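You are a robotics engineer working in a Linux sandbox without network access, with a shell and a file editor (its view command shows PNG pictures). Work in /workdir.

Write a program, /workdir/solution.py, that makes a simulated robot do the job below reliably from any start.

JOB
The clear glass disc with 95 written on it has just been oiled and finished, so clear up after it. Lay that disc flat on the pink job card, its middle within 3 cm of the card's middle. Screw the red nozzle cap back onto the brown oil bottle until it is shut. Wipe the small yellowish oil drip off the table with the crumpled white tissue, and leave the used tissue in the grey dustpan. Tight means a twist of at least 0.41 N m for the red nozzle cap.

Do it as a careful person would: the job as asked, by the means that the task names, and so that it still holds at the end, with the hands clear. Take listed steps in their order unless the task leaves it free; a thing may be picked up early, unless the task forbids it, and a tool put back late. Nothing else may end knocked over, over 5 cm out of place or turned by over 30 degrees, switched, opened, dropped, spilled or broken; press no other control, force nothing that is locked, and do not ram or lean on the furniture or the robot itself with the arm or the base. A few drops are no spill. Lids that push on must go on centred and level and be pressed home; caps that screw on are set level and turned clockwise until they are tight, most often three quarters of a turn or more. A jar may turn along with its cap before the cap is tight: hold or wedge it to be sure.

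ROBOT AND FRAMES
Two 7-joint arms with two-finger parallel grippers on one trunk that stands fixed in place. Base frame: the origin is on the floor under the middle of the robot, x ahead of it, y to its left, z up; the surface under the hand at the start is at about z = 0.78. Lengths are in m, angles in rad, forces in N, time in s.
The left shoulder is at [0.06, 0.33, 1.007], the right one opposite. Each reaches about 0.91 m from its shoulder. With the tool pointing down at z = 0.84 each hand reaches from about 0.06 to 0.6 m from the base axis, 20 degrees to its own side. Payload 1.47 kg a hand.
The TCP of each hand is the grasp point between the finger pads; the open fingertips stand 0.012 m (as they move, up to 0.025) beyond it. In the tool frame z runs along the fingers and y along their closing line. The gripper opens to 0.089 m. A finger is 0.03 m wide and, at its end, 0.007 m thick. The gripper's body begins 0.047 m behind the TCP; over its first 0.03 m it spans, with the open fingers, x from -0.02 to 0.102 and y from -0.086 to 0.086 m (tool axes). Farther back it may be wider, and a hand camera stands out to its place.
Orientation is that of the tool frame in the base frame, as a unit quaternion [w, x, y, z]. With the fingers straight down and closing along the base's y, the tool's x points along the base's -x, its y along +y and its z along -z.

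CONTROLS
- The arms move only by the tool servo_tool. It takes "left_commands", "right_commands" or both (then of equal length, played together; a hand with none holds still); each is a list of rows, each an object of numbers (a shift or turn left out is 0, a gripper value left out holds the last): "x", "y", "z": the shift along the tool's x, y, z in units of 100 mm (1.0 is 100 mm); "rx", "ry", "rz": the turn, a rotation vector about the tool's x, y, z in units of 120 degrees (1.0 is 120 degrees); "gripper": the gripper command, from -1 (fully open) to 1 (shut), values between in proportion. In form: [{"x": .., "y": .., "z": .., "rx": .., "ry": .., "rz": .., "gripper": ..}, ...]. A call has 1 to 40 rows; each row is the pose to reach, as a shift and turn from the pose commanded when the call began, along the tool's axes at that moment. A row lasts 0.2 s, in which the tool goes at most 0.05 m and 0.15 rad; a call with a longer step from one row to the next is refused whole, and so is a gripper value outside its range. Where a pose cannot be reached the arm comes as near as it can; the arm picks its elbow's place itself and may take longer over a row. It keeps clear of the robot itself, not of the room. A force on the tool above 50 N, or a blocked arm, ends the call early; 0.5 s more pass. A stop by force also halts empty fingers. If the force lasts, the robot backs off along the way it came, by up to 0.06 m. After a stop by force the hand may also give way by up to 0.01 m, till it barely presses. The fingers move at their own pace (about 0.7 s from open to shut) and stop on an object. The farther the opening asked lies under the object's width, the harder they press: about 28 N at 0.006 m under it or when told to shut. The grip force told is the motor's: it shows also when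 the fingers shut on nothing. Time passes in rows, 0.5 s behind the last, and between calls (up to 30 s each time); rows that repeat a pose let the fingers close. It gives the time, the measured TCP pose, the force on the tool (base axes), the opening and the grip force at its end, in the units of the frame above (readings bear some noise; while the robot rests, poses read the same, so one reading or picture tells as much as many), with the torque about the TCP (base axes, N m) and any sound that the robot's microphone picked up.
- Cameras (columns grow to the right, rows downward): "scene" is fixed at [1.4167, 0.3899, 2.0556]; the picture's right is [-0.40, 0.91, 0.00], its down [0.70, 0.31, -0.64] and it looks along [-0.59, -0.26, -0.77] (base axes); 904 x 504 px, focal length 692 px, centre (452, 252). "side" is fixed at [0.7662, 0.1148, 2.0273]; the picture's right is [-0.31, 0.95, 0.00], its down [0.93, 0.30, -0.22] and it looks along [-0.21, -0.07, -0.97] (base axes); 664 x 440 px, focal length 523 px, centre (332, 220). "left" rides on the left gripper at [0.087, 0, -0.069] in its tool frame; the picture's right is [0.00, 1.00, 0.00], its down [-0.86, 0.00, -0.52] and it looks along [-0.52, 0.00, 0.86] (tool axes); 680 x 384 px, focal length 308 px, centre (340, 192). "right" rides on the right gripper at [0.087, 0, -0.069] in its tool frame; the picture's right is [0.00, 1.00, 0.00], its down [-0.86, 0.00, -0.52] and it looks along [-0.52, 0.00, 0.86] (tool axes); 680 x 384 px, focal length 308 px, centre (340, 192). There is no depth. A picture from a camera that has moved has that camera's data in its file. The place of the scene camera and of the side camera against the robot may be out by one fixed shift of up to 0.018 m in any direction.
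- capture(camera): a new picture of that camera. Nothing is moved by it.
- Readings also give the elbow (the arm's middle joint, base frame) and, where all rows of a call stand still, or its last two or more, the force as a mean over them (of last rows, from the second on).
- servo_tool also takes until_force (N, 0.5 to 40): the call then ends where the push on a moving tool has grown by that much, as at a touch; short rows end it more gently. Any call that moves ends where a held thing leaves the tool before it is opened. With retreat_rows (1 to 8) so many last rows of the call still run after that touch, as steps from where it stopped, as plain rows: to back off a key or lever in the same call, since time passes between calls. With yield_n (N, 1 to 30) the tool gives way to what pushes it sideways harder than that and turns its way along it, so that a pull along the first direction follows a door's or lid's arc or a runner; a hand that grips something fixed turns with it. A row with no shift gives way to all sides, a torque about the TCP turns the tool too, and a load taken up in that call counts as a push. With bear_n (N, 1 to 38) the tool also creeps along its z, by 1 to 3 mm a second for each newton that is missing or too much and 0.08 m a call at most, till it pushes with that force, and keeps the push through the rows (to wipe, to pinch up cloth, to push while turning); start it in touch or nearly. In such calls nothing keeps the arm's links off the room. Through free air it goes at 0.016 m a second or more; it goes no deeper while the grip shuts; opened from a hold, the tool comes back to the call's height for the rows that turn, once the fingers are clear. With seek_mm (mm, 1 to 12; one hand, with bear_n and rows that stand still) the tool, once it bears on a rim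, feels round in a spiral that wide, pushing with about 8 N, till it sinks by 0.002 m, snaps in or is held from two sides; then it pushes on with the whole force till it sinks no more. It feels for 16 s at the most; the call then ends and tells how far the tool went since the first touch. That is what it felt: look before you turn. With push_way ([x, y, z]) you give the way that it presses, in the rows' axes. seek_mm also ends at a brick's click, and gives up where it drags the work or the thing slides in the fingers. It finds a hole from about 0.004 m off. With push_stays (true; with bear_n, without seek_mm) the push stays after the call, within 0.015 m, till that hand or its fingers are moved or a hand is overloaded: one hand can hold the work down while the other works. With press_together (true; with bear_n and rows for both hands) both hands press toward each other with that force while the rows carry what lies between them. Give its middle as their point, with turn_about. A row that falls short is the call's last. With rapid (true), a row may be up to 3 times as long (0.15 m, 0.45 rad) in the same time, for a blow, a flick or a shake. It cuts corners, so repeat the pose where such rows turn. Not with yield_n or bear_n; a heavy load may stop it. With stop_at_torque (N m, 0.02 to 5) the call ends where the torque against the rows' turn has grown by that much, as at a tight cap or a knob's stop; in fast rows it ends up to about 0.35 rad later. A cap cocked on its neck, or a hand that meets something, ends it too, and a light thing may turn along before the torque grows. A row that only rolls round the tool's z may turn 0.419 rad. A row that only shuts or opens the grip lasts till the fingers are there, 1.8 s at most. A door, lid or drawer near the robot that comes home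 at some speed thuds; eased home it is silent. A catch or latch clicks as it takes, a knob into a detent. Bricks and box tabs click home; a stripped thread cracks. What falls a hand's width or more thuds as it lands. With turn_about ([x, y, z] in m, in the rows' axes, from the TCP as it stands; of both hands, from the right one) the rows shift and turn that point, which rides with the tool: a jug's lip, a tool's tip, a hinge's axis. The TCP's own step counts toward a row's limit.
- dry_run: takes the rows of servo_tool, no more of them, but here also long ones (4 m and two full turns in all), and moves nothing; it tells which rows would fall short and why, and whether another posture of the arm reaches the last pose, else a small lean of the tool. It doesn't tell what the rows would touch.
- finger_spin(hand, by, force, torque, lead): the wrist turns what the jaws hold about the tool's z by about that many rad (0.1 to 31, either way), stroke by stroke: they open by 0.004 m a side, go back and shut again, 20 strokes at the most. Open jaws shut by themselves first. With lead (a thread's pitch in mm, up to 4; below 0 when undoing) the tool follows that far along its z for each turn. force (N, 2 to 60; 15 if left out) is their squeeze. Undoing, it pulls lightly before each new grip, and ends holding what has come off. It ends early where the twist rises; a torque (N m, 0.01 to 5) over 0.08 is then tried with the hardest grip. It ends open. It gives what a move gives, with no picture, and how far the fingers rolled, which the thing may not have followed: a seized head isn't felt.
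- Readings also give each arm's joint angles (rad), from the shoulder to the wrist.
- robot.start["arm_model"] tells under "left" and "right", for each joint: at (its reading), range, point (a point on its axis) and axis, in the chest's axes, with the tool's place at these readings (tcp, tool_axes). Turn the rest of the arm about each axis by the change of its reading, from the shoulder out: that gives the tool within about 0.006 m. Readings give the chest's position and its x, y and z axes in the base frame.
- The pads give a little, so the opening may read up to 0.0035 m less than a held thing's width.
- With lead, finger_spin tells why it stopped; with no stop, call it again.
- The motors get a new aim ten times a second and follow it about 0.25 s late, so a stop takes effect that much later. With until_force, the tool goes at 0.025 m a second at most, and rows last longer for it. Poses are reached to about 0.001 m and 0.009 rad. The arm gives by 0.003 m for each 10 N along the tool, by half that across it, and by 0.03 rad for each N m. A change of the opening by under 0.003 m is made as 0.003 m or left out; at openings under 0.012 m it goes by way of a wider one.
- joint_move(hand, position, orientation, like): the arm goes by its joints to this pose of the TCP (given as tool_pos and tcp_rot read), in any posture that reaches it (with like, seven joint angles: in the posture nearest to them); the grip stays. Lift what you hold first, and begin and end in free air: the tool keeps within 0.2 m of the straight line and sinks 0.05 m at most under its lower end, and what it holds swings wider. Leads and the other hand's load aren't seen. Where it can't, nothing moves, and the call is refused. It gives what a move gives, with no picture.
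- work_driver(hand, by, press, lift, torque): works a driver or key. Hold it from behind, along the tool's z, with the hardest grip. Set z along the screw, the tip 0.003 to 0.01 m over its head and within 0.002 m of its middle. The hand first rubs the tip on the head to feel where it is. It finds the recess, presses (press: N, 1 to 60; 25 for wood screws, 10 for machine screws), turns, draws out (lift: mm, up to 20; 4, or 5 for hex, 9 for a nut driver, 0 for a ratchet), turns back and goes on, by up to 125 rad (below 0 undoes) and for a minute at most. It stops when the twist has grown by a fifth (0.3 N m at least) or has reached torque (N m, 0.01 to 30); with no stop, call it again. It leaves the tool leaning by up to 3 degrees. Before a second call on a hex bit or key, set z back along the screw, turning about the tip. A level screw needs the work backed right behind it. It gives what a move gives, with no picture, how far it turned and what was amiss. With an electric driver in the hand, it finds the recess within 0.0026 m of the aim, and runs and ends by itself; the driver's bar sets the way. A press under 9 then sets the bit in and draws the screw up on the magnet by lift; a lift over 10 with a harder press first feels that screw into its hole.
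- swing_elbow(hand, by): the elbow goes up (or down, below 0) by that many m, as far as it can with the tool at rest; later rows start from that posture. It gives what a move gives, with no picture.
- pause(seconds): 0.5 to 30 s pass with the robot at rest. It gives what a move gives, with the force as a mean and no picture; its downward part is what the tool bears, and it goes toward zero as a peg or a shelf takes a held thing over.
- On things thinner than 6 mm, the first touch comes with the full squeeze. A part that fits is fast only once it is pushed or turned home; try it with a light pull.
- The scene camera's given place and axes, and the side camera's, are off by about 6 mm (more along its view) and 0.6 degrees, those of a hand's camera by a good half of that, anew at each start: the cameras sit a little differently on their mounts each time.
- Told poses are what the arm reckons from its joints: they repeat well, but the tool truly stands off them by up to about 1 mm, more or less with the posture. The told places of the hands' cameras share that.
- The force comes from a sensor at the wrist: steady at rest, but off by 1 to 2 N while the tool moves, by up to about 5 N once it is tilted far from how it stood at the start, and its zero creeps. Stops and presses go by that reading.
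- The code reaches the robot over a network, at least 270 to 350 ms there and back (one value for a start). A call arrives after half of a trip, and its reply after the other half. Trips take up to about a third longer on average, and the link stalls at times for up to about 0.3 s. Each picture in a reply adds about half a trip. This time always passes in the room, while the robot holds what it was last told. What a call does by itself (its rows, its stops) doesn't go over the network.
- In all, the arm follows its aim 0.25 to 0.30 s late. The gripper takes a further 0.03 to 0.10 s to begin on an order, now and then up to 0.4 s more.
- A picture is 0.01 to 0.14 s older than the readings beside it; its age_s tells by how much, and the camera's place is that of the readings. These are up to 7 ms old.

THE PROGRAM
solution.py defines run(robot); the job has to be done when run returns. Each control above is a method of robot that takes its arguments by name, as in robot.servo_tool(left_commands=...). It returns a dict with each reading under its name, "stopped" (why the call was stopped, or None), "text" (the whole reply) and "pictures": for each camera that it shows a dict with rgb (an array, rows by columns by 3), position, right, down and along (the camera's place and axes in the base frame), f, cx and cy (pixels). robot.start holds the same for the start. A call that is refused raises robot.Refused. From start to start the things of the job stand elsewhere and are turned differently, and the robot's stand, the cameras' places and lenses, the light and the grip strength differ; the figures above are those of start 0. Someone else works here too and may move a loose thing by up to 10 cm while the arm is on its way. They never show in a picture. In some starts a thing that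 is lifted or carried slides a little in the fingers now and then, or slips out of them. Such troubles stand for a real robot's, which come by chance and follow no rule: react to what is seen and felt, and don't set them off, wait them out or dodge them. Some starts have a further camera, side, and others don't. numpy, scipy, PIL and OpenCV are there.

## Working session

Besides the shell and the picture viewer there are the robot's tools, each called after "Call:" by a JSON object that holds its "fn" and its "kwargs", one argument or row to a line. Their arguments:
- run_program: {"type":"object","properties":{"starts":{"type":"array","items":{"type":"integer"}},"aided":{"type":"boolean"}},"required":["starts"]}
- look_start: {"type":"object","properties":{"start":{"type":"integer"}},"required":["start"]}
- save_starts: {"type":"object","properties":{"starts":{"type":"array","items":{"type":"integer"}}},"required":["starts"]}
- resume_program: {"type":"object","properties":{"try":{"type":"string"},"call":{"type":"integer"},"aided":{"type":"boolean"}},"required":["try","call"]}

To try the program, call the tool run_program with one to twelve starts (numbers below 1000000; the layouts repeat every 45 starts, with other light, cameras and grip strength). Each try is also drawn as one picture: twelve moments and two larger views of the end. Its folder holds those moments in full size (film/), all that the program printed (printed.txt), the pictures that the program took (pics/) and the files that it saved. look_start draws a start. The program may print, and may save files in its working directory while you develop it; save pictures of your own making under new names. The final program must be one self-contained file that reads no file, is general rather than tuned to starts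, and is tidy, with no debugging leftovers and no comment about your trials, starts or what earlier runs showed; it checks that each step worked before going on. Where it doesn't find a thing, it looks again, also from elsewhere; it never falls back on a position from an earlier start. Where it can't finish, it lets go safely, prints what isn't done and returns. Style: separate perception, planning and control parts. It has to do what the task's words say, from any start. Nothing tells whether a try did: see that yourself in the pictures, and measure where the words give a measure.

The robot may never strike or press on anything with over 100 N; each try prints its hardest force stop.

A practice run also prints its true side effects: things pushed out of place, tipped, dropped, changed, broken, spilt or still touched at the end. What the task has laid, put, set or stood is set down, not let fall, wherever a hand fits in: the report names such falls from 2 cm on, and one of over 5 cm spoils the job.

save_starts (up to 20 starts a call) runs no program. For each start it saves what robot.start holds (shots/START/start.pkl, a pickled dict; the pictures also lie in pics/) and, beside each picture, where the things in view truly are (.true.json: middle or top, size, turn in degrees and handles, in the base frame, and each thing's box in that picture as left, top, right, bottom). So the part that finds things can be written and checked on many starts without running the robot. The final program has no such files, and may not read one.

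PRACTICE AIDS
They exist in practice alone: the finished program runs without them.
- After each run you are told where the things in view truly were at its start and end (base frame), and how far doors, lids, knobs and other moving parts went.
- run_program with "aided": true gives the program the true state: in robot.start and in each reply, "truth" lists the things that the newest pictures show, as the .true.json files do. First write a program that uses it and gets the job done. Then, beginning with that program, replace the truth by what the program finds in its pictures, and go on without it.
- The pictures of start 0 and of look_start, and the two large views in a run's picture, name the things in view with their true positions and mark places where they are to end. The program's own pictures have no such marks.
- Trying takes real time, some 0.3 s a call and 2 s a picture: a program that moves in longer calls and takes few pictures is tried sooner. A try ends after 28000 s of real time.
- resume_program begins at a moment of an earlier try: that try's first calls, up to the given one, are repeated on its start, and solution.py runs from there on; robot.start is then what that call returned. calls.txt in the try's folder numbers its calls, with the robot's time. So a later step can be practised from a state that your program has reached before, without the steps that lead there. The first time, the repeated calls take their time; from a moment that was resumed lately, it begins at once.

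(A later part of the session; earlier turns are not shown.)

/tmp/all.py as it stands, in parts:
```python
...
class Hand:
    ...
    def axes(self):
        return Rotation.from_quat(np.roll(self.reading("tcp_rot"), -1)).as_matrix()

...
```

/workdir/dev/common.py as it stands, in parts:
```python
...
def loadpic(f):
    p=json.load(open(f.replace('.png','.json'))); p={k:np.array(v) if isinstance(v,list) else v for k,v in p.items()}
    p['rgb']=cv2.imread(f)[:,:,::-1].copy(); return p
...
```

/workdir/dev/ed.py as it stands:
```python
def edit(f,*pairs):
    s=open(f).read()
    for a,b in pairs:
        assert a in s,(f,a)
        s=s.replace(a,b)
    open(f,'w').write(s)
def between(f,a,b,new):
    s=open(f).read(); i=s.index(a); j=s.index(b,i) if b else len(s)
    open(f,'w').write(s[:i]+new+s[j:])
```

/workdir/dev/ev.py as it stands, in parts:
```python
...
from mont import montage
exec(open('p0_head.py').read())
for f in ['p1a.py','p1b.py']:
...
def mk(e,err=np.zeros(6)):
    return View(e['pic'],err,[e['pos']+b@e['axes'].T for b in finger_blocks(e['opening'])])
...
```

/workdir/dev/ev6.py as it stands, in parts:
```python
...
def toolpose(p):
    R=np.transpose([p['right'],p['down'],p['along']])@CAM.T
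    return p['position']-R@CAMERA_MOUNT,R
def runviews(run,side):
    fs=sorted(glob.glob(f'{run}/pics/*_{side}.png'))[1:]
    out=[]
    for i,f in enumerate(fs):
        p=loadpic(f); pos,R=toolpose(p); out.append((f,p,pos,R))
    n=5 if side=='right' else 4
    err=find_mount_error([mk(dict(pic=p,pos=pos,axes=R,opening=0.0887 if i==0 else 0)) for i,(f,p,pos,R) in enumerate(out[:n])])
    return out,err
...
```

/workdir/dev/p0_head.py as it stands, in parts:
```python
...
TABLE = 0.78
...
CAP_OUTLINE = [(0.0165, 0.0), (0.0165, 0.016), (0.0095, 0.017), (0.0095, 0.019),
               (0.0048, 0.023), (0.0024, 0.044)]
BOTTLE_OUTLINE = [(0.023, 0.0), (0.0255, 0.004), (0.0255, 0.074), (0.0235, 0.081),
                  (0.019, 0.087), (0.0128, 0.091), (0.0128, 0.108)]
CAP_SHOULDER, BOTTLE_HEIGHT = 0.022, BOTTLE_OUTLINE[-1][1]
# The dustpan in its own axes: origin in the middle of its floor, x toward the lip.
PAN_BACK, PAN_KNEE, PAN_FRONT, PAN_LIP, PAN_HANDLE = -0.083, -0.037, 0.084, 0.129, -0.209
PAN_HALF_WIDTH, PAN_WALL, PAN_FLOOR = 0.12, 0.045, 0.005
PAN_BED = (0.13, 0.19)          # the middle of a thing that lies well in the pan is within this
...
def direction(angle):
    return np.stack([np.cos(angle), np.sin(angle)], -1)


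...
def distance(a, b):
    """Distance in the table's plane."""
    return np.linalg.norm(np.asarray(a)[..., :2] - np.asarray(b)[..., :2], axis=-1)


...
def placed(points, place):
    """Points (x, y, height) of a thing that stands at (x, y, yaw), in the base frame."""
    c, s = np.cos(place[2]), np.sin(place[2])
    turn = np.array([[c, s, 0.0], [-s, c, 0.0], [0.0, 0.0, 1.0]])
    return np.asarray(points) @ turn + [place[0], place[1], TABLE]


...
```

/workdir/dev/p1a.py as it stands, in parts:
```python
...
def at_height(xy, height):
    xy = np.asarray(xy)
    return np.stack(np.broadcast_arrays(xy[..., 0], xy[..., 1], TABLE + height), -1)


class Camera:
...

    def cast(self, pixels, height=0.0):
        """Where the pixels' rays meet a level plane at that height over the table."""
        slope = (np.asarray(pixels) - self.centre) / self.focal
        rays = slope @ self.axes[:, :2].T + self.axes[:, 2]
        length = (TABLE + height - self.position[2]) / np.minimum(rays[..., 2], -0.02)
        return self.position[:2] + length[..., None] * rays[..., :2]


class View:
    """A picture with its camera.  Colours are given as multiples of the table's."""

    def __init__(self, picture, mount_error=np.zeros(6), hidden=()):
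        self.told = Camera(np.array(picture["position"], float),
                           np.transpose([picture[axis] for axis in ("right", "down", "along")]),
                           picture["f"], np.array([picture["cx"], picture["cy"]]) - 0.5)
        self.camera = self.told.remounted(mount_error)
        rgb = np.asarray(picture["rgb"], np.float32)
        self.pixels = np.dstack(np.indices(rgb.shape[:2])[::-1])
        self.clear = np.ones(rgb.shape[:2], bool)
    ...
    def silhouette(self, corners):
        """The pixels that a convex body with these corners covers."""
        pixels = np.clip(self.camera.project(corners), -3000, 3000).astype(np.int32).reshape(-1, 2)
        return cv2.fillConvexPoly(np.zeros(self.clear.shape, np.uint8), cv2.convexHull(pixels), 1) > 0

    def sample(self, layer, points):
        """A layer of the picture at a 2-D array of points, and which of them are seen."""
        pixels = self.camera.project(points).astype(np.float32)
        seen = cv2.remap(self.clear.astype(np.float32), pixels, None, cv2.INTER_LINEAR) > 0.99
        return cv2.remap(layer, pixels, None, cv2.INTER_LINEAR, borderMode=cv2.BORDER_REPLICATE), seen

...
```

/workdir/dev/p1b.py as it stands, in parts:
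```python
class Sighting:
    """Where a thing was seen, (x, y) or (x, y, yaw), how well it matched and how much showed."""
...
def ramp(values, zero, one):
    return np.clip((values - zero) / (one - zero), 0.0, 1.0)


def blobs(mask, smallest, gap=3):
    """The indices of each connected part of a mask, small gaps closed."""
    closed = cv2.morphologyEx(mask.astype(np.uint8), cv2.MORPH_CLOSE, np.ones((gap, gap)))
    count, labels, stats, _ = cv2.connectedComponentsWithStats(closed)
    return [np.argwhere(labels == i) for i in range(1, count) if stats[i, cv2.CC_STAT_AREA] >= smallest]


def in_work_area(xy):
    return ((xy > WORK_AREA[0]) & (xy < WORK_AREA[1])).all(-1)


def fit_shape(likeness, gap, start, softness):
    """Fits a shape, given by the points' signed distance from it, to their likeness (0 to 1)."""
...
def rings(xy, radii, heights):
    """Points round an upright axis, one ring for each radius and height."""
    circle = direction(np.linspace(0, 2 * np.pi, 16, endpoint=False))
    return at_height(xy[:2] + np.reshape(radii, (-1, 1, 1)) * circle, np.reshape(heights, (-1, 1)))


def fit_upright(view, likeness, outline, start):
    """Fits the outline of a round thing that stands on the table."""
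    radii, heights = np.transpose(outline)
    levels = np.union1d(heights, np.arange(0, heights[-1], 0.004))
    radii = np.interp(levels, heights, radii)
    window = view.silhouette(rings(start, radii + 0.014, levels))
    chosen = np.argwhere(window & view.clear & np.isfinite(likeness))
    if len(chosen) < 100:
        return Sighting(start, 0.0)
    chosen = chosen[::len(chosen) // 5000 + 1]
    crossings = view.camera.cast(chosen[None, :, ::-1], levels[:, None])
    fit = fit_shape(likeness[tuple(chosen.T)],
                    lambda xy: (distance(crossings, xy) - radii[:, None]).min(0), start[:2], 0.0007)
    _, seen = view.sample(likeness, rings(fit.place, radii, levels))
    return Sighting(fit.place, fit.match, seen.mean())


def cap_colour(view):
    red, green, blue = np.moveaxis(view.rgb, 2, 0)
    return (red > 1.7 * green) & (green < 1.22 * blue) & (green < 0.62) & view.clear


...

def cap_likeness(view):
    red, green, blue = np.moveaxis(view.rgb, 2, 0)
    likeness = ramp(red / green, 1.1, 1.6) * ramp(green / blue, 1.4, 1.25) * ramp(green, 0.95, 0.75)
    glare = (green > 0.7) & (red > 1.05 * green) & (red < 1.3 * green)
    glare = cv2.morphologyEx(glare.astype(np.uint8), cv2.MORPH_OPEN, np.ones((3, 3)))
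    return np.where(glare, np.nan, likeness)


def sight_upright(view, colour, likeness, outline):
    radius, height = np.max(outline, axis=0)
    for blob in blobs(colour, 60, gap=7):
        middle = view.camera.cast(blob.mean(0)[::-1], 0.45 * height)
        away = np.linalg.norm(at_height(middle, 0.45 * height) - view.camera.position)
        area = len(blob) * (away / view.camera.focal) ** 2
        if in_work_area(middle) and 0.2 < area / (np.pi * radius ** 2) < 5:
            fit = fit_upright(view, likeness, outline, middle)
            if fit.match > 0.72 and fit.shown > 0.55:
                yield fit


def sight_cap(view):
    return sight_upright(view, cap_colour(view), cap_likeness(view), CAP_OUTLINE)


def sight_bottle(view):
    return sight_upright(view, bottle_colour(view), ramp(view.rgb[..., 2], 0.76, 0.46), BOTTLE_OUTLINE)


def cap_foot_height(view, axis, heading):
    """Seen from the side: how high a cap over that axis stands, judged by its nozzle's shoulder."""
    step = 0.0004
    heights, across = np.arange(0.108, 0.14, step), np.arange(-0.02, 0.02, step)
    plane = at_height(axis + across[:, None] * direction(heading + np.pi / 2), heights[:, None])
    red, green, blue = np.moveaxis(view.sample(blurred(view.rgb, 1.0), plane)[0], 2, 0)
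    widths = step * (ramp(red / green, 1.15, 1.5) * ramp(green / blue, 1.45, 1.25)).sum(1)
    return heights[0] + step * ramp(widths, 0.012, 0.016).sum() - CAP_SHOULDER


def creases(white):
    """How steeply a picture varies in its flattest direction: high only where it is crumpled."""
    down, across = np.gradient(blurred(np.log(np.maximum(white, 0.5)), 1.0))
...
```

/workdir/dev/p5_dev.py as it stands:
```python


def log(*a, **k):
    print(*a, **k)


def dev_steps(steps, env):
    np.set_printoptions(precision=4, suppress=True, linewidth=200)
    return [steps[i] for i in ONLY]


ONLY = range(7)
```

View /workdir/dev/m.png

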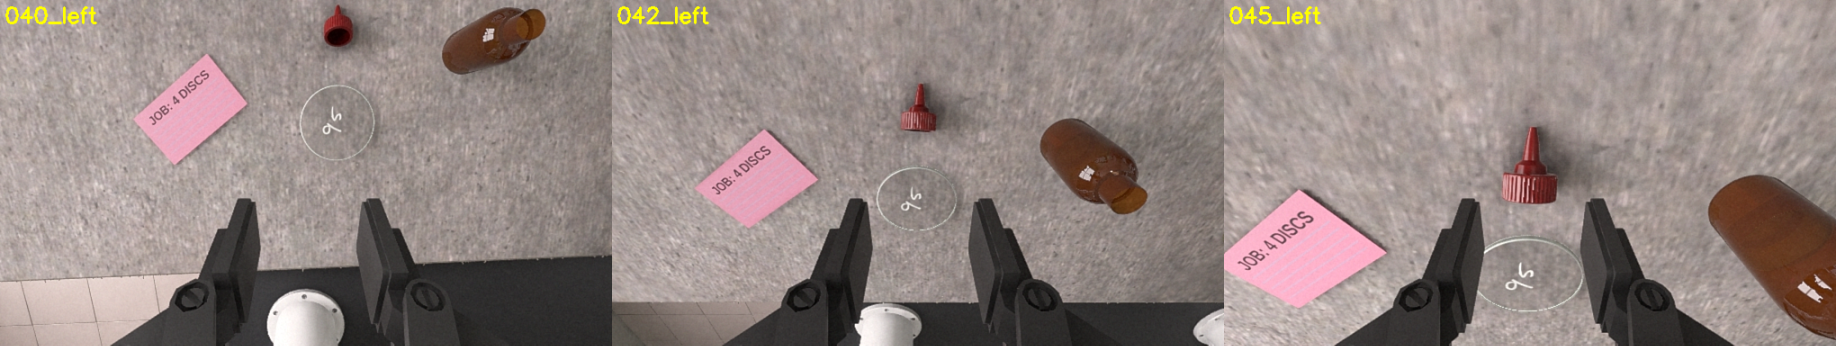

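```bash
cd /workdir/dev; python3 - <<'EOF'
from ed import *
edit('p0_head.py',('''CAP_SHOULDER, BOTTLE_HEIGHT = 0.022, BOTTLE_OUTLINE[-1][1]
''','''CAP_SHOULDER, BOTTLE_HEIGHT = 0.022, BOTTLE_OUTLINE[-1][1]
# A fallen cap rests on skirt and nozzle: the dip of its axis, and the height of its skirt's middle.
FALLEN_DIP, FALLEN_HEIGHT = np.radians(27), 0.0183
'''))
between('p1a.py','    def cast(','\n\nclass View','''    def rays(self, pixels):
        slope = (np.asarray(pixels) - self.centre) / self.focal
        rays = slope @ self.axes[:, :2].T + self.axes[:, 2]
        return rays / np.linalg.norm(rays, axis=-1, keepdims=True)

    def cast(self, pixels, height=0.0):
        """Where the pixels' rays meet a level plane at that height over the table."""
        rays = self.rays(pixels)
        length = (TABLE + height - self.position[2]) / np.minimum(rays[..., 2], -0.02)
        return self.position[:2] + length[..., None] * rays[..., :2]
''')
between('p1b.py','def fit_upright','def cap_colour','''def pixels_within(view, likeness, corners):
    """Some thousand telling pixels, as (column, row), in a body's silhouette, and their likeness."""
    rows, columns = np.nonzero(view.silhouette(corners) & view.clear & np.isfinite(likeness))
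    some = slice(None, None, len(rows) // 5000 + 1)
    return np.column_stack([columns, rows])[some], likeness[rows, columns][some]


def fit_upright(view, likeness, outline, start):
    """Fits the outline of a round thing that stands on the table."""
    radii, heights = np.transpose(outline)
    levels = np.union1d(heights, np.arange(0, heights[-1], 0.004))
    radii = np.interp(levels, heights, radii)
    pixels, values = pixels_within(view, likeness, rings(start, radii + 0.014, levels))
    if len(pixels) < 100:
        return Sighting(start, 0.0)
    crossings = view.camera.cast(pixels[None], levels[:, None])
    fit = fit_shape(values, lambda xy: (distance(crossings, xy) - radii[:, None]).min(0),
                    start[:2], 0.0007)
    _, seen = view.sample(likeness, rings(fit.place, radii, levels))
    return Sighting(fit.place, fit.match, seen.mean())


def fallen_cap_spheres():
    """Spheres (x, y, height, radius) that fill a cap which lies with its nozzle along x."""
    circle = direction(np.linspace(0, 2 * np.pi, 14, endpoint=False))
    skirt = [(along, *(0.0125 * spoke), 0.0042) for along in (-0.004, 0.004) for spoke in circle]
    nozzle = [(0.0, 0, 0, 0.009), (0.008, 0, 0, 0.008), (0.016, 0, 0, 0.0047), (0.021, 0, 0, 0.004),
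              (0.026, 0, 0, 0.0035), (0.03, 0, 0, 0.003), (0.034, 0, 0, 0.0026)]
    spheres = np.array(skirt + nozzle)
    centres = Rotation.from_rotvec([0, FALLEN_DIP, 0]).apply(spheres[:, :3]) + [0, 0, FALLEN_HEIGHT]
    return np.column_stack([centres, spheres[:, 3]])


def fit_fallen_cap(view, likeness, start):
    """Fits a cap that lies on its side: the middle of its skirt, and where its nozzle points."""
    spheres = fallen_cap_spheres()
    pixels, values = pixels_within(view, likeness, rings(start, [0.04, 0.04], [0.0, 0.035]))
    rays = view.camera.rays(pixels)

    def gap(place):
        centres = placed(spheres[:, :3], place) - view.camera.position
        aside = np.sqrt(np.maximum((centres ** 2).sum(1) - (rays @ centres.T) ** 2, 0.0))
        return (aside - spheres[:, 3]).min(1)

    guesses = sorted(([*start, yaw] for yaw in np.arange(12) * np.pi / 6),
                     key=lambda place: np.abs((gap(place) < 0) - values).sum())
    fit = max((fit_shape(values, gap, guess, 0.0007) for guess in guesses[:2]),
              key=lambda each: each.match)
    _, seen = view.sample(likeness, placed(spheres[None, :, :3], fit.place))
    return Sighting(fit.place, fit.match, seen.mean())


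''')
between('p1b.py','def cap_colour','def cap_foot_height','''def cap_likeness(view):
    """How much each pixel looks like the red cap; nan where glare hides its colour."""
    red, green, blue = np.moveaxis(view.rgb, 2, 0)
    likeness = ramp(red / green, 1.1, 1.6) * ramp(green / blue, 1.4, 1.25) * ramp(green, 0.95, 0.75)
    glare = (green > 0.7) & (red > 1.05 * green) & (red < 1.3 * green)
    glare = cv2.morphologyEx(glare.astype(np.uint8), cv2.MORPH_OPEN, np.ones((3, 3)))
    return np.where(glare, np.nan, likeness)


def rough_places(view, mask, outline):
    """The places of those patches of a mask that are about as large as a round thing."""
    radius, height = np.max(outline, axis=0)
    for blob in blobs(mask & view.clear, 60, gap=7):
        middle = view.camera.cast(blob.mean(0)[::-1], 0.45 * height)
        away = np.linalg.norm(at_height(middle, 0.45 * height) - view.camera.position)
        area = len(blob) * (away / view.camera.focal) ** 2
        if in_work_area(middle) and 0.2 < area / (np.pi * radius ** 2) < 5:
            yield middle


def sight_cap(view):
    """A cap that stands is given as (x, y), one that has fallen over as (x, y, yaw)."""
    red, green, blue = np.moveaxis(view.rgb, 2, 0)
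    mask, likeness = (red > 1.7 * green) & (green < 1.22 * blue) & (green < 0.62), cap_likeness(view)
    for start in rough_places(view, mask, CAP_OUTLINE):
        fit = fit_upright(view, likeness, CAP_OUTLINE, start)
        if fit.match > 0.3:
            fallen = fit_fallen_cap(view, likeness, start)
            if DEBUG: print('   up %.2f %.2f  fallen %.2f %.2f' % (fit.match, fit.shown, fallen.match, fallen.shown), fit.place, fallen.place)  # DEV
            if fallen.match > max(fit.match + 0.03, 0.78) and fallen.shown > 0.95:
                yield fallen
            elif fit.match > 0.72 and fit.shown > 0.55:
                yield fit


def sight_bottle(view):
    red, green, blue = np.moveaxis(view.rgb, 2, 0)
    mask = (red > 1.15 * green) & (green > 1.12 * blue) & (blue < 0.5)
    for start in rough_places(view, mask, BOTTLE_OUTLINE):
        fit = fit_upright(view, ramp(blue, 0.76, 0.46), BOTTLE_OUTLINE, start)
        if fit.match > 0.72 and fit.shown > 0.55:
            yield fit


''')
EOF
echo "DEBUG = 0" >> p5_dev.py; sed -i 's/^exec(open(.p0_head.py.).read())/DEBUG=0\nexec(open("p0_head.py").read())/' ev.py
cat > ev11.py <<'EOF'
from ev6 import *
import ev; ev.DEBUG=1
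for f in sorted(glob.glob('../runs/023_start3/pics/*_left.png'))[-4:]:
    p=loadpic(f); pos,R=toolpose(p); t=time.time(); list(sight_cap(mk(dict(pic=p,pos=pos,axes=R,opening=.045)))); print(time.time()-t)
for run in ['../runs/020_start114','../runs/020_start101','../runs/022_start120','../runs/022_start131']:
    V,err=runviews(run,'left'); print(run)
    for f,p,pos,R in V[:14]:
        list(sight_cap(mk(dict(pic=p,pos=pos,axes=R,opening=.05),err)))
EOF
python3 ev11.py
```

```text
   up 0.87 1.00  fallen 0.87 1.00 [0.4961 0.2695] [ 0.4926  0.2707 -0.0758]
0.240645170211792
   up 0.86 1.00  fallen 0.86 1.00 [0.4963 0.2696] [ 0.4928  0.2706 -0.0667]
0.258242130279541
   up 0.60 1.00  fallen 0.63 1.00 [0.496  0.2697] [0.4992 0.2689 2.2559]
0.3739473819732666
   up 0.60 1.00  fallen 0.62 1.00 [0.492  0.2696] [0.498  0.2692 2.5283]
0.4076111316680908
../runs/020_start114
   up 0.85 1.00  fallen 0.89 1.00 [0.4881 0.2897] [0.4825 0.2868 0.4662]
   up 0.88 1.00  fallen 0.84 1.00 [0.4882 0.29  ] [0.4864 0.2881 0.512 ]
   up 0.93 0.22  fallen 0.92 0.40 [0.4877 0.2911] [0.4898 0.2868 1.3292]
   up 0.94 1.00  fallen 0.92 1.00 [0.488  0.2905] [0.4846 0.2956 5.3128]
   up 0.93 1.00  fallen 0.78 1.00 [0.488  0.2899] [ 0.4867  0.2899 -0.0071]
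   up 0.95 0.53  fallen 0.93 0.71 [0.4876 0.2912] [0.4886 0.2871 1.2051]
   up 0.91 1.00  fallen 0.87 1.00 [0.4878 0.2903] [0.4964 0.2874 2.6726]
   up 0.95 1.00  fallen 0.85 1.00 [0.4883 0.2902] [0.4875 0.2936 5.1899]
   up 0.95 1.00  fallen 0.85 1.00 [0.4881 0.2899] [0.4874 0.2932 5.2434]
   up 0.95 1.00  fallen 0.88 1.00 [0.4889 0.2902] [0.4878 0.2965 5.2343]
   up 0.86 1.00  fallen 0.82 1.00 [0.488  0.2894] [0.4874 0.299  4.7405]
../runs/020_start101
   up 0.88 1.00  fallen 0.88 1.00 [0.4886 0.2409] [0.4825 0.2392 0.146 ]
   up 0.92 1.00  fallen 0.82 1.00 [0.4886 0.2406] [0.4868 0.24   0.5265]
   up 0.92 0.37  fallen 0.91 0.66 [0.4892 0.2418] [0.4812 0.2333 0.0476]
   up 0.94 1.00  fallen 0.87 1.00 [0.4881 0.2423] [0.4854 0.2463 5.2102]
   up 0.93 1.00  fallen 0.78 1.00 [0.4882 0.2415] [0.4874 0.2426 5.2316]
   up 0.92 1.00  fallen 0.86 1.00 [0.4883 0.2407] [0.4943 0.2336 2.2425]
   up 0.92 1.00  fallen 0.86 1.00 [0.4882 0.2411] [0.4911 0.2404 2.7221]
   up 0.91 1.00  fallen 0.87 1.00 [0.4883 0.2407] [0.4941 0.2397 3.0142]
   up 0.88 1.00  fallen 0.78 0.91 [0.488  0.2423] [0.4965 0.2397 1.8545]
../runs/022_start120
   up 0.85 1.00  fallen 0.90 1.00 [0.4913 0.2894] [0.486  0.2874 0.3526]
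   up 0.88 1.00  fallen 0.83 1.00 [0.4911 0.2894] [0.4896 0.2875 1.0127]
   up 0.93 1.00  fallen 0.89 1.00 [0.4902 0.289 ] [0.4871 0.293  5.3717]
   up 0.93 1.00  fallen 0.79 1.00 [0.4903 0.2894] [0.4892 0.2899 5.7619]
   up 0.85 1.00  fallen 0.80 1.00 [0.4906 0.2898] [0.4981 0.2809 2.2997]
   up 0.91 1.00  fallen 0.87 1.00 [0.4905 0.2894] [0.4938 0.2893 3.1838]
   up 0.92 1.00  fallen 0.87 1.00 [0.4908 0.2894] [0.4969 0.289  3.1467]
   up 0.87 1.00  fallen 0.78 0.94 [0.4912 0.288 ] [0.5001 0.2868 1.9558]
   up 0.94 1.00  fallen 0.77 1.00 [0.4903 0.2807] [0.4914 0.2799 2.5935]
../runs/022_start131
   up 0.87 1.00  fallen 0.90 1.00 [0.4916 0.2399] [0.4871 0.2376 0.4746]
   up 0.42 1.00  fallen 0.39 1.00 [0.3798 0.1994] [0.3764 0.1993 0.4339]
   up 0.90 1.00  fallen 0.80 1.00 [0.4915 0.24  ] [0.4897 0.2393 0.5161]
   up 0.87 1.00  fallen 0.87 1.00 [0.4919 0.2402] [0.4886 0.2388 0.115 ]
   up 0.95 1.00  fallen 0.78 1.00 [0.4913 0.2402] [ 0.4899  0.2402 -0.006 ]
   up 0.91 1.00  fallen 0.86 1.00 [0.4918 0.2407] [0.4889 0.2417 0.027 ]
   up 0.95 1.00  fallen 0.79 1.00 [0.4915 0.24  ] [0.4903 0.2406 5.7569]
   up 0.92 1.00  fallen 0.85 1.00 [0.4918 0.2405] [ 0.4889  0.2416 -0.0099]
   up 0.93 1.00  fallen 0.78 1.00 [0.4913 0.24  ] [0.4901 0.2395 0.5112]
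   up 0.91 1.00  fallen 0.85 1.00 [0.4917 0.2405] [ 0.4889  0.2415 -0.0009]
   up 0.94 1.00  fallen 0.78 1.00 [0.4913 0.24  ] [0.4906 0.2409 5.2541]
```

```bash
cd /workdir/dev; ls; cat build.sh; wc -l p*.py; cat p0_head.py p1a*.py
```

```text
E.pkl
__pycache__
arm_tmp.py
build.sh
collect.py
common.py
ed.py
ev.py
ev1.py
ev10.py
ev11.py
ev2.py
ev3.py
ev4.py
ev5.py
ev6.py
ev7.py
ev8.py
ev9.py
kin.py
lib.py
logs.py
m.png
m1.png
m2.png
mont.py
mp.py
oil.py
p0_head.py
p1a.py
p1b.py
p1c.py
p2_planning.py
p3_control.py
p4_job.py
p5_dev.py
sc131.pkl
show2.sh
t1.py
t2.py
wads.pkl
# sh build.sh        -> with the lines marked "# DEV";  sh build.sh final -> without them
cd /workdir/dev && cat p0_head.py p1a.py p1b.py p1c.py p2_planning.py p3_control.py p4_job.py > /tmp/all.py
if [ "$1" = final ]; then grep -v '# DEV$' /tmp/all.py > ../solution.py; else cat /tmp/all.py p5_dev.py > ../solution.py; fi
python3 -c "import ast;ast.parse(open('/workdir/solution.py').read())"
  102 p0_head.py
  150 p1a.py
  318 p1b.py
   73 p1c.py
  362 p2_planning.py
  137 p3_control.py
  485 p4_job.py
   13 p5_dev.py
 1640 total
"""Clear up after an oiled glass disc: disc onto the job card, cap onto the bottle,
oil drip wiped up, tissue into the dustpan.

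Parts: geometry, perception (pictures to places), planning (places to hand poses),
control (poses to robot calls) and the job's steps, each of which checks its result.

A hand's pose is (x, y, z, heading, lean).  The heading is the compass direction of the
hand's camera side; the lean tips the fingers from straight down toward the heading.
"""
from contextlib import suppress
from itertools import combinations, product

import cv2
import numpy as np
from scipy.optimize import least_squares
from scipy.spatial.transform import Rotation

# ======================================================================================
# Geometry
# ======================================================================================

TABLE = 0.78
FULL_OPEN = 0.0887
TRAVEL_Z = TABLE + 0.20         # at this TCP height the fingers pass over everything
CAMERA_MOUNT = np.array([0.087, 0.0, -0.069])

DISC_RADIUS, DISC_THICKNESS = 0.047, 0.005
CARD_SIZE = np.array([0.127, 0.076])
# Outlines of the round things: (radius, height) from the foot up.
CAP_OUTLINE = [(0.0165, 0.0), (0.0165, 0.016), (0.0095, 0.017), (0.0095, 0.019),
               (0.0048, 0.023), (0.0024, 0.044)]
BOTTLE_OUTLINE = [(0.023, 0.0), (0.0255, 0.004), (0.0255, 0.074), (0.0235, 0.081),
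                  (0.019, 0.087), (0.0128, 0.091), (0.0128, 0.108)]
CAP_SHOULDER, BOTTLE_HEIGHT = 0.022, BOTTLE_OUTLINE[-1][1]
# A fallen cap rests on skirt and nozzle: the dip of its axis, and the height of its skirt's middle.
FALLEN_DIP, FALLEN_HEIGHT = np.radians(27), 0.0183
# The dustpan in its own axes: origin in the middle of its floor, x toward the lip.
PAN_BACK, PAN_KNEE, PAN_FRONT, PAN_LIP, PAN_HANDLE = -0.083, -0.037, 0.084, 0.129, -0.209
PAN_HALF_WIDTH, PAN_WALL, PAN_FLOOR = 0.12, 0.045, 0.005
PAN_BED = (0.13, 0.19)          # the middle of a thing that lies well in the pan is within this


class Setback(Exception):
    """An attempt did not come out as it should; the step may be tried afresh."""


def wrap(angle):
    return (angle + np.pi) % (2 * np.pi) - np.pi


def direction(angle):
    return np.stack([np.cos(angle), np.sin(angle)], -1)


def bearing(vector):
    return np.arctan2(vector[..., 1], vector[..., 0])


def distance(a, b):
    """Distance in the table's plane."""
    return np.linalg.norm(np.asarray(a)[..., :2] - np.asarray(b)[..., :2], axis=-1)


def make_pose(xy, z, heading, lean=0.0):
    xy = np.asarray(xy, float)
    return np.stack(np.broadcast_arrays(xy[..., 0], xy[..., 1], z, heading, lean), -1)


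def raised(pose, by):
    return pose + np.array([0.0, 0.0, by, 0.0, 0.0])


def shifted(pose, by):
    return pose + np.array([by[0], by[1], 0.0, 0.0, 0.0])


def tool_axes(pose):
    """Rotation matrices, with the tool's axes as columns, for one pose or many."""
    c, s = np.cos(pose[..., 3]), np.sin(pose[..., 3])
    cl, sl = np.cos(pose[..., 4]), np.sin(pose[..., 4])
    return np.stack([np.stack([c * cl, s * cl, sl], -1),
                     np.stack([s, -c, 0 * c], -1),
                     np.stack([c * sl, s * sl, -cl], -1)], -1)


def ahead(poses, by):
    """The poses shifted along their heading."""
    xy = poses[..., :2] + np.asarray(by)[..., None] * direction(poses[..., 3])
    return make_pose(xy, poses[..., 2], poses[..., 3], poses[..., 4])


def placed(points, place):
    """Points (x, y, height) of a thing that stands at (x, y, yaw), in the base frame."""
    c, s = np.cos(place[2]), np.sin(place[2])
    turn = np.array([[c, s, 0.0], [-s, c, 0.0], [0.0, 0.0, 1.0]])
    return np.asarray(points) @ turn + [place[0], place[1], TABLE]


def fingertip_reach(opening):
    """How far the fingertips stand beyond the TCP; their linkage swings on an arc."""
    return np.interp(opening, [0.0, 0.03, 0.045, 0.06, 0.075, FULL_OPEN],
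                     [0.0255, 0.0252, 0.024, 0.0215, 0.0175, 0.0125])


# ======================================================================================
# Perception
# ======================================================================================

WORK_AREA = np.array([[0.12, -0.62], [1.16, 0.70]])     # the part of the table in reach


class Grid:
    """Square cells over a rectangle of the table; rows run along x."""

    def __init__(self, corners, cell):
        self.origin, self.cell = np.array(corners[0]), cell
        ticks = [np.arange(low, high, cell) for low, high in np.transpose(corners)]
        self.xy = np.stack(np.meshgrid(*ticks, indexing="ij"), -1)

    @classmethod
    def around(cls, xy, reach, cell):
        return cls([np.subtract(xy[:2], reach), np.add(xy[:2], reach)], cell)

    def place(self, index):
        return self.origin + np.asarray(index) * self.cell

    def peak(self, scores):
        return self.place(np.unravel_index(scores.argmax(), scores.shape))


def at_height(xy, height):
    xy = np.asarray(xy)
    return np.stack(np.broadcast_arrays(xy[..., 0], xy[..., 1], TABLE + height), -1)


class Camera:
    """A pinhole camera in the base frame."""

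    def __init__(self, position, axes, focal, centre):
        self.position, self.axes, self.focal, self.centre = position, axes, focal, centre

    def remounted(self, error):
        """The camera shifted and turned along its own axes."""
        return Camera(self.position + self.axes @ error[:3],
                      self.axes @ Rotation.from_rotvec(error[3:]).as_matrix(),
                      self.focal, self.centre)

    def project(self, points):
        seen = (points - self.position) @ self.axes
        return self.centre + self.focal * seen[..., :2] / np.maximum(seen[..., 2:], 1e-3)

    def rays(self, pixels):
        slope = (np.asarray(pixels) - self.centre) / self.focal
        rays = slope @ self.axes[:, :2].T + self.axes[:, 2]
        return rays / np.linalg.norm(rays, axis=-1, keepdims=True)

    def cast(self, pixels, height=0.0):
        """Where the pixels' rays meet a level plane at that height over the table."""
        rays = self.rays(pixels)
        length = (TABLE + height - self.position[2]) / np.minimum(rays[..., 2], -0.02)
        return self.position[:2] + length[..., None] * rays[..., :2]


class View:
    """A picture with its camera.  Colours are given as multiples of the table's."""

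    def __init__(self, picture, mount_error=np.zeros(6), hidden=()):
        self.told = Camera(np.array(picture["position"], float),
                           np.transpose([picture[axis] for axis in ("right", "down", "along")]),
                           picture["f"], np.array([picture["cx"], picture["cy"]]) - 0.5)
        self.camera = self.told.remounted(mount_error)
        rgb = np.asarray(picture["rgb"], np.float32)
        self.pixels = np.dstack(np.indices(rgb.shape[:2])[::-1])
        self.clear = np.ones(rgb.shape[:2], bool)
        for corners in hidden:
            self.clear &= ~self.silhouette(corners)
        ground = self.camera.cast(self.pixels)
        table = self.clear & (ground > WORK_AREA[0] + [0.12, 0.0]).all(2) & (ground < WORK_AREA[1]).all(2)
        table &= (np.ptp(rgb, axis=2) < 0.25 * rgb.max(2)) & (rgb.max(2) > 55)
        self.rgb = (rgb + 4) / (np.median(rgb[table] if table.sum() > 500 else rgb.reshape(-1, 3), 0) + 4)

    def silhouette(self, corners):
        """The pixels that a convex body with these corners covers."""
        pixels = np.clip(self.camera.project(corners), -3000, 3000).astype(np.int32).reshape(-1, 2)
        return cv2.fillConvexPoly(np.zeros(self.clear.shape, np.uint8), cv2.convexHull(pixels), 1) > 0

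    def sample(self, layer, points):
        """A layer of the picture at a 2-D array of points, and which of them are seen."""
        pixels = self.camera.project(points).astype(np.float32)
        seen = cv2.remap(self.clear.astype(np.float32), pixels, None, cv2.INTER_LINEAR) > 0.99
        return cv2.remap(layer, pixels, None, cv2.INTER_LINEAR, borderMode=cv2.BORDER_REPLICATE), seen

    @property
    def grey(self):
        return self.rgb.mean(2)


def blurred(image, sigma):
    return cv2.GaussianBlur(image, (0, 0), sigma)


def texture_matches(one, other, grid, half=14, search=10):
    """Pairs of pixels that show the same spot of the table's grain in two views."""
    grains, both = [], True
    for view in (one, other):
        grey, seen = view.sample(view.grey, at_height(grid.xy, 0.0))
        grains.append(np.clip(blurred(grey, 0.9) - blurred(grey, 4.0), -0.15, 0.15))
        both = both & seen & (distance(grid.xy, view.camera.position) < 0.45)
    reach = half + search
    usable = cv2.erode(both.astype(np.uint8), np.ones((2 * reach + 1,) * 2), borderValue=0)
    pairs = []
    for i, j in np.argwhere(usable[::half, ::half]) * half:
        fit = cv2.matchTemplate(grains[1][i - reach:i + reach + 1, j - reach:j + reach + 1],
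                                grains[0][i - half:i + half + 1, j - half:j + half + 1],
                                cv2.TM_CCOEFF_NORMED)
        a, b = np.unravel_index(fit.argmax(), fit.shape)
        if fit[a, b] > 0.45 and 0 < min(a, b) and max(a, b) < 2 * search:
            lines = np.array([fit[a - 1:a + 2, b], fit[a, b - 1:b + 2]])
            shift = [a, b] + 0.5 * (lines @ [1, 0, -1]) / (lines @ [1, -2, 1] - 1e-9) - search
            pairs.append([one.camera.project(at_height(grid.place([i, j]), 0.0)),
                          other.camera.project(at_height(grid.place([i, j] + shift), 0.0))])
    return np.reshape(pairs, (-1, 2, 2))


def find_mount_error(views):
    """How a hand's camera really sits: so that its views of the table agree."""
    grid = Grid(WORK_AREA + [[0.10, 0.0], [0.0, 0.0]], 0.0015)
    matches = [(one.told, other.told, texture_matches(one, other, grid))
               for one, other in combinations(views, 2)]
    usual = np.array([0.004] * 3 + [0.006] * 3)

    def misfit(error):
        gaps = [one.remounted(error * usual).cast(pairs[:, 0])
                - other.remounted(error * usual).cast(pairs[:, 1]) for one, other, pairs in matches]
        return np.concatenate([np.concatenate(gaps).ravel() / 0.0007, error])

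    rough = least_squares(misfit, np.zeros(6), loss="soft_l1").x
    return least_squares(misfit, rough, loss="cauchy").x * usual


# Corners, in tool axes, of a block that covers a tissue held in the fingers.
TISSUE_BLOCK = np.array([(x, y, z) for x in (-0.03, 0.022) for y in (-0.034, 0.034) for z in (0, 0.042)])


def finger_blocks(opening):
    """Corners, in tool axes, of convex blocks that cover the fingers and their linkage."""
    gap, tip = opening / 2, fingertip_reach(opening)
    slices = [(0.019, gap - 0.003, gap + 0.011, tip + 0.004),
              (0.021, gap - 0.003, gap + 0.022, tip - 0.045),
              (0.024, gap - 0.012, gap + 0.042, tip - 0.070)]
    return [np.array([(x * width, side * y, z) for width, *span, z in slices[i:i + 2]
                      for y in span for x in (-1, 1)]) for side in (-1, 1) for i in (0, 1)]
```

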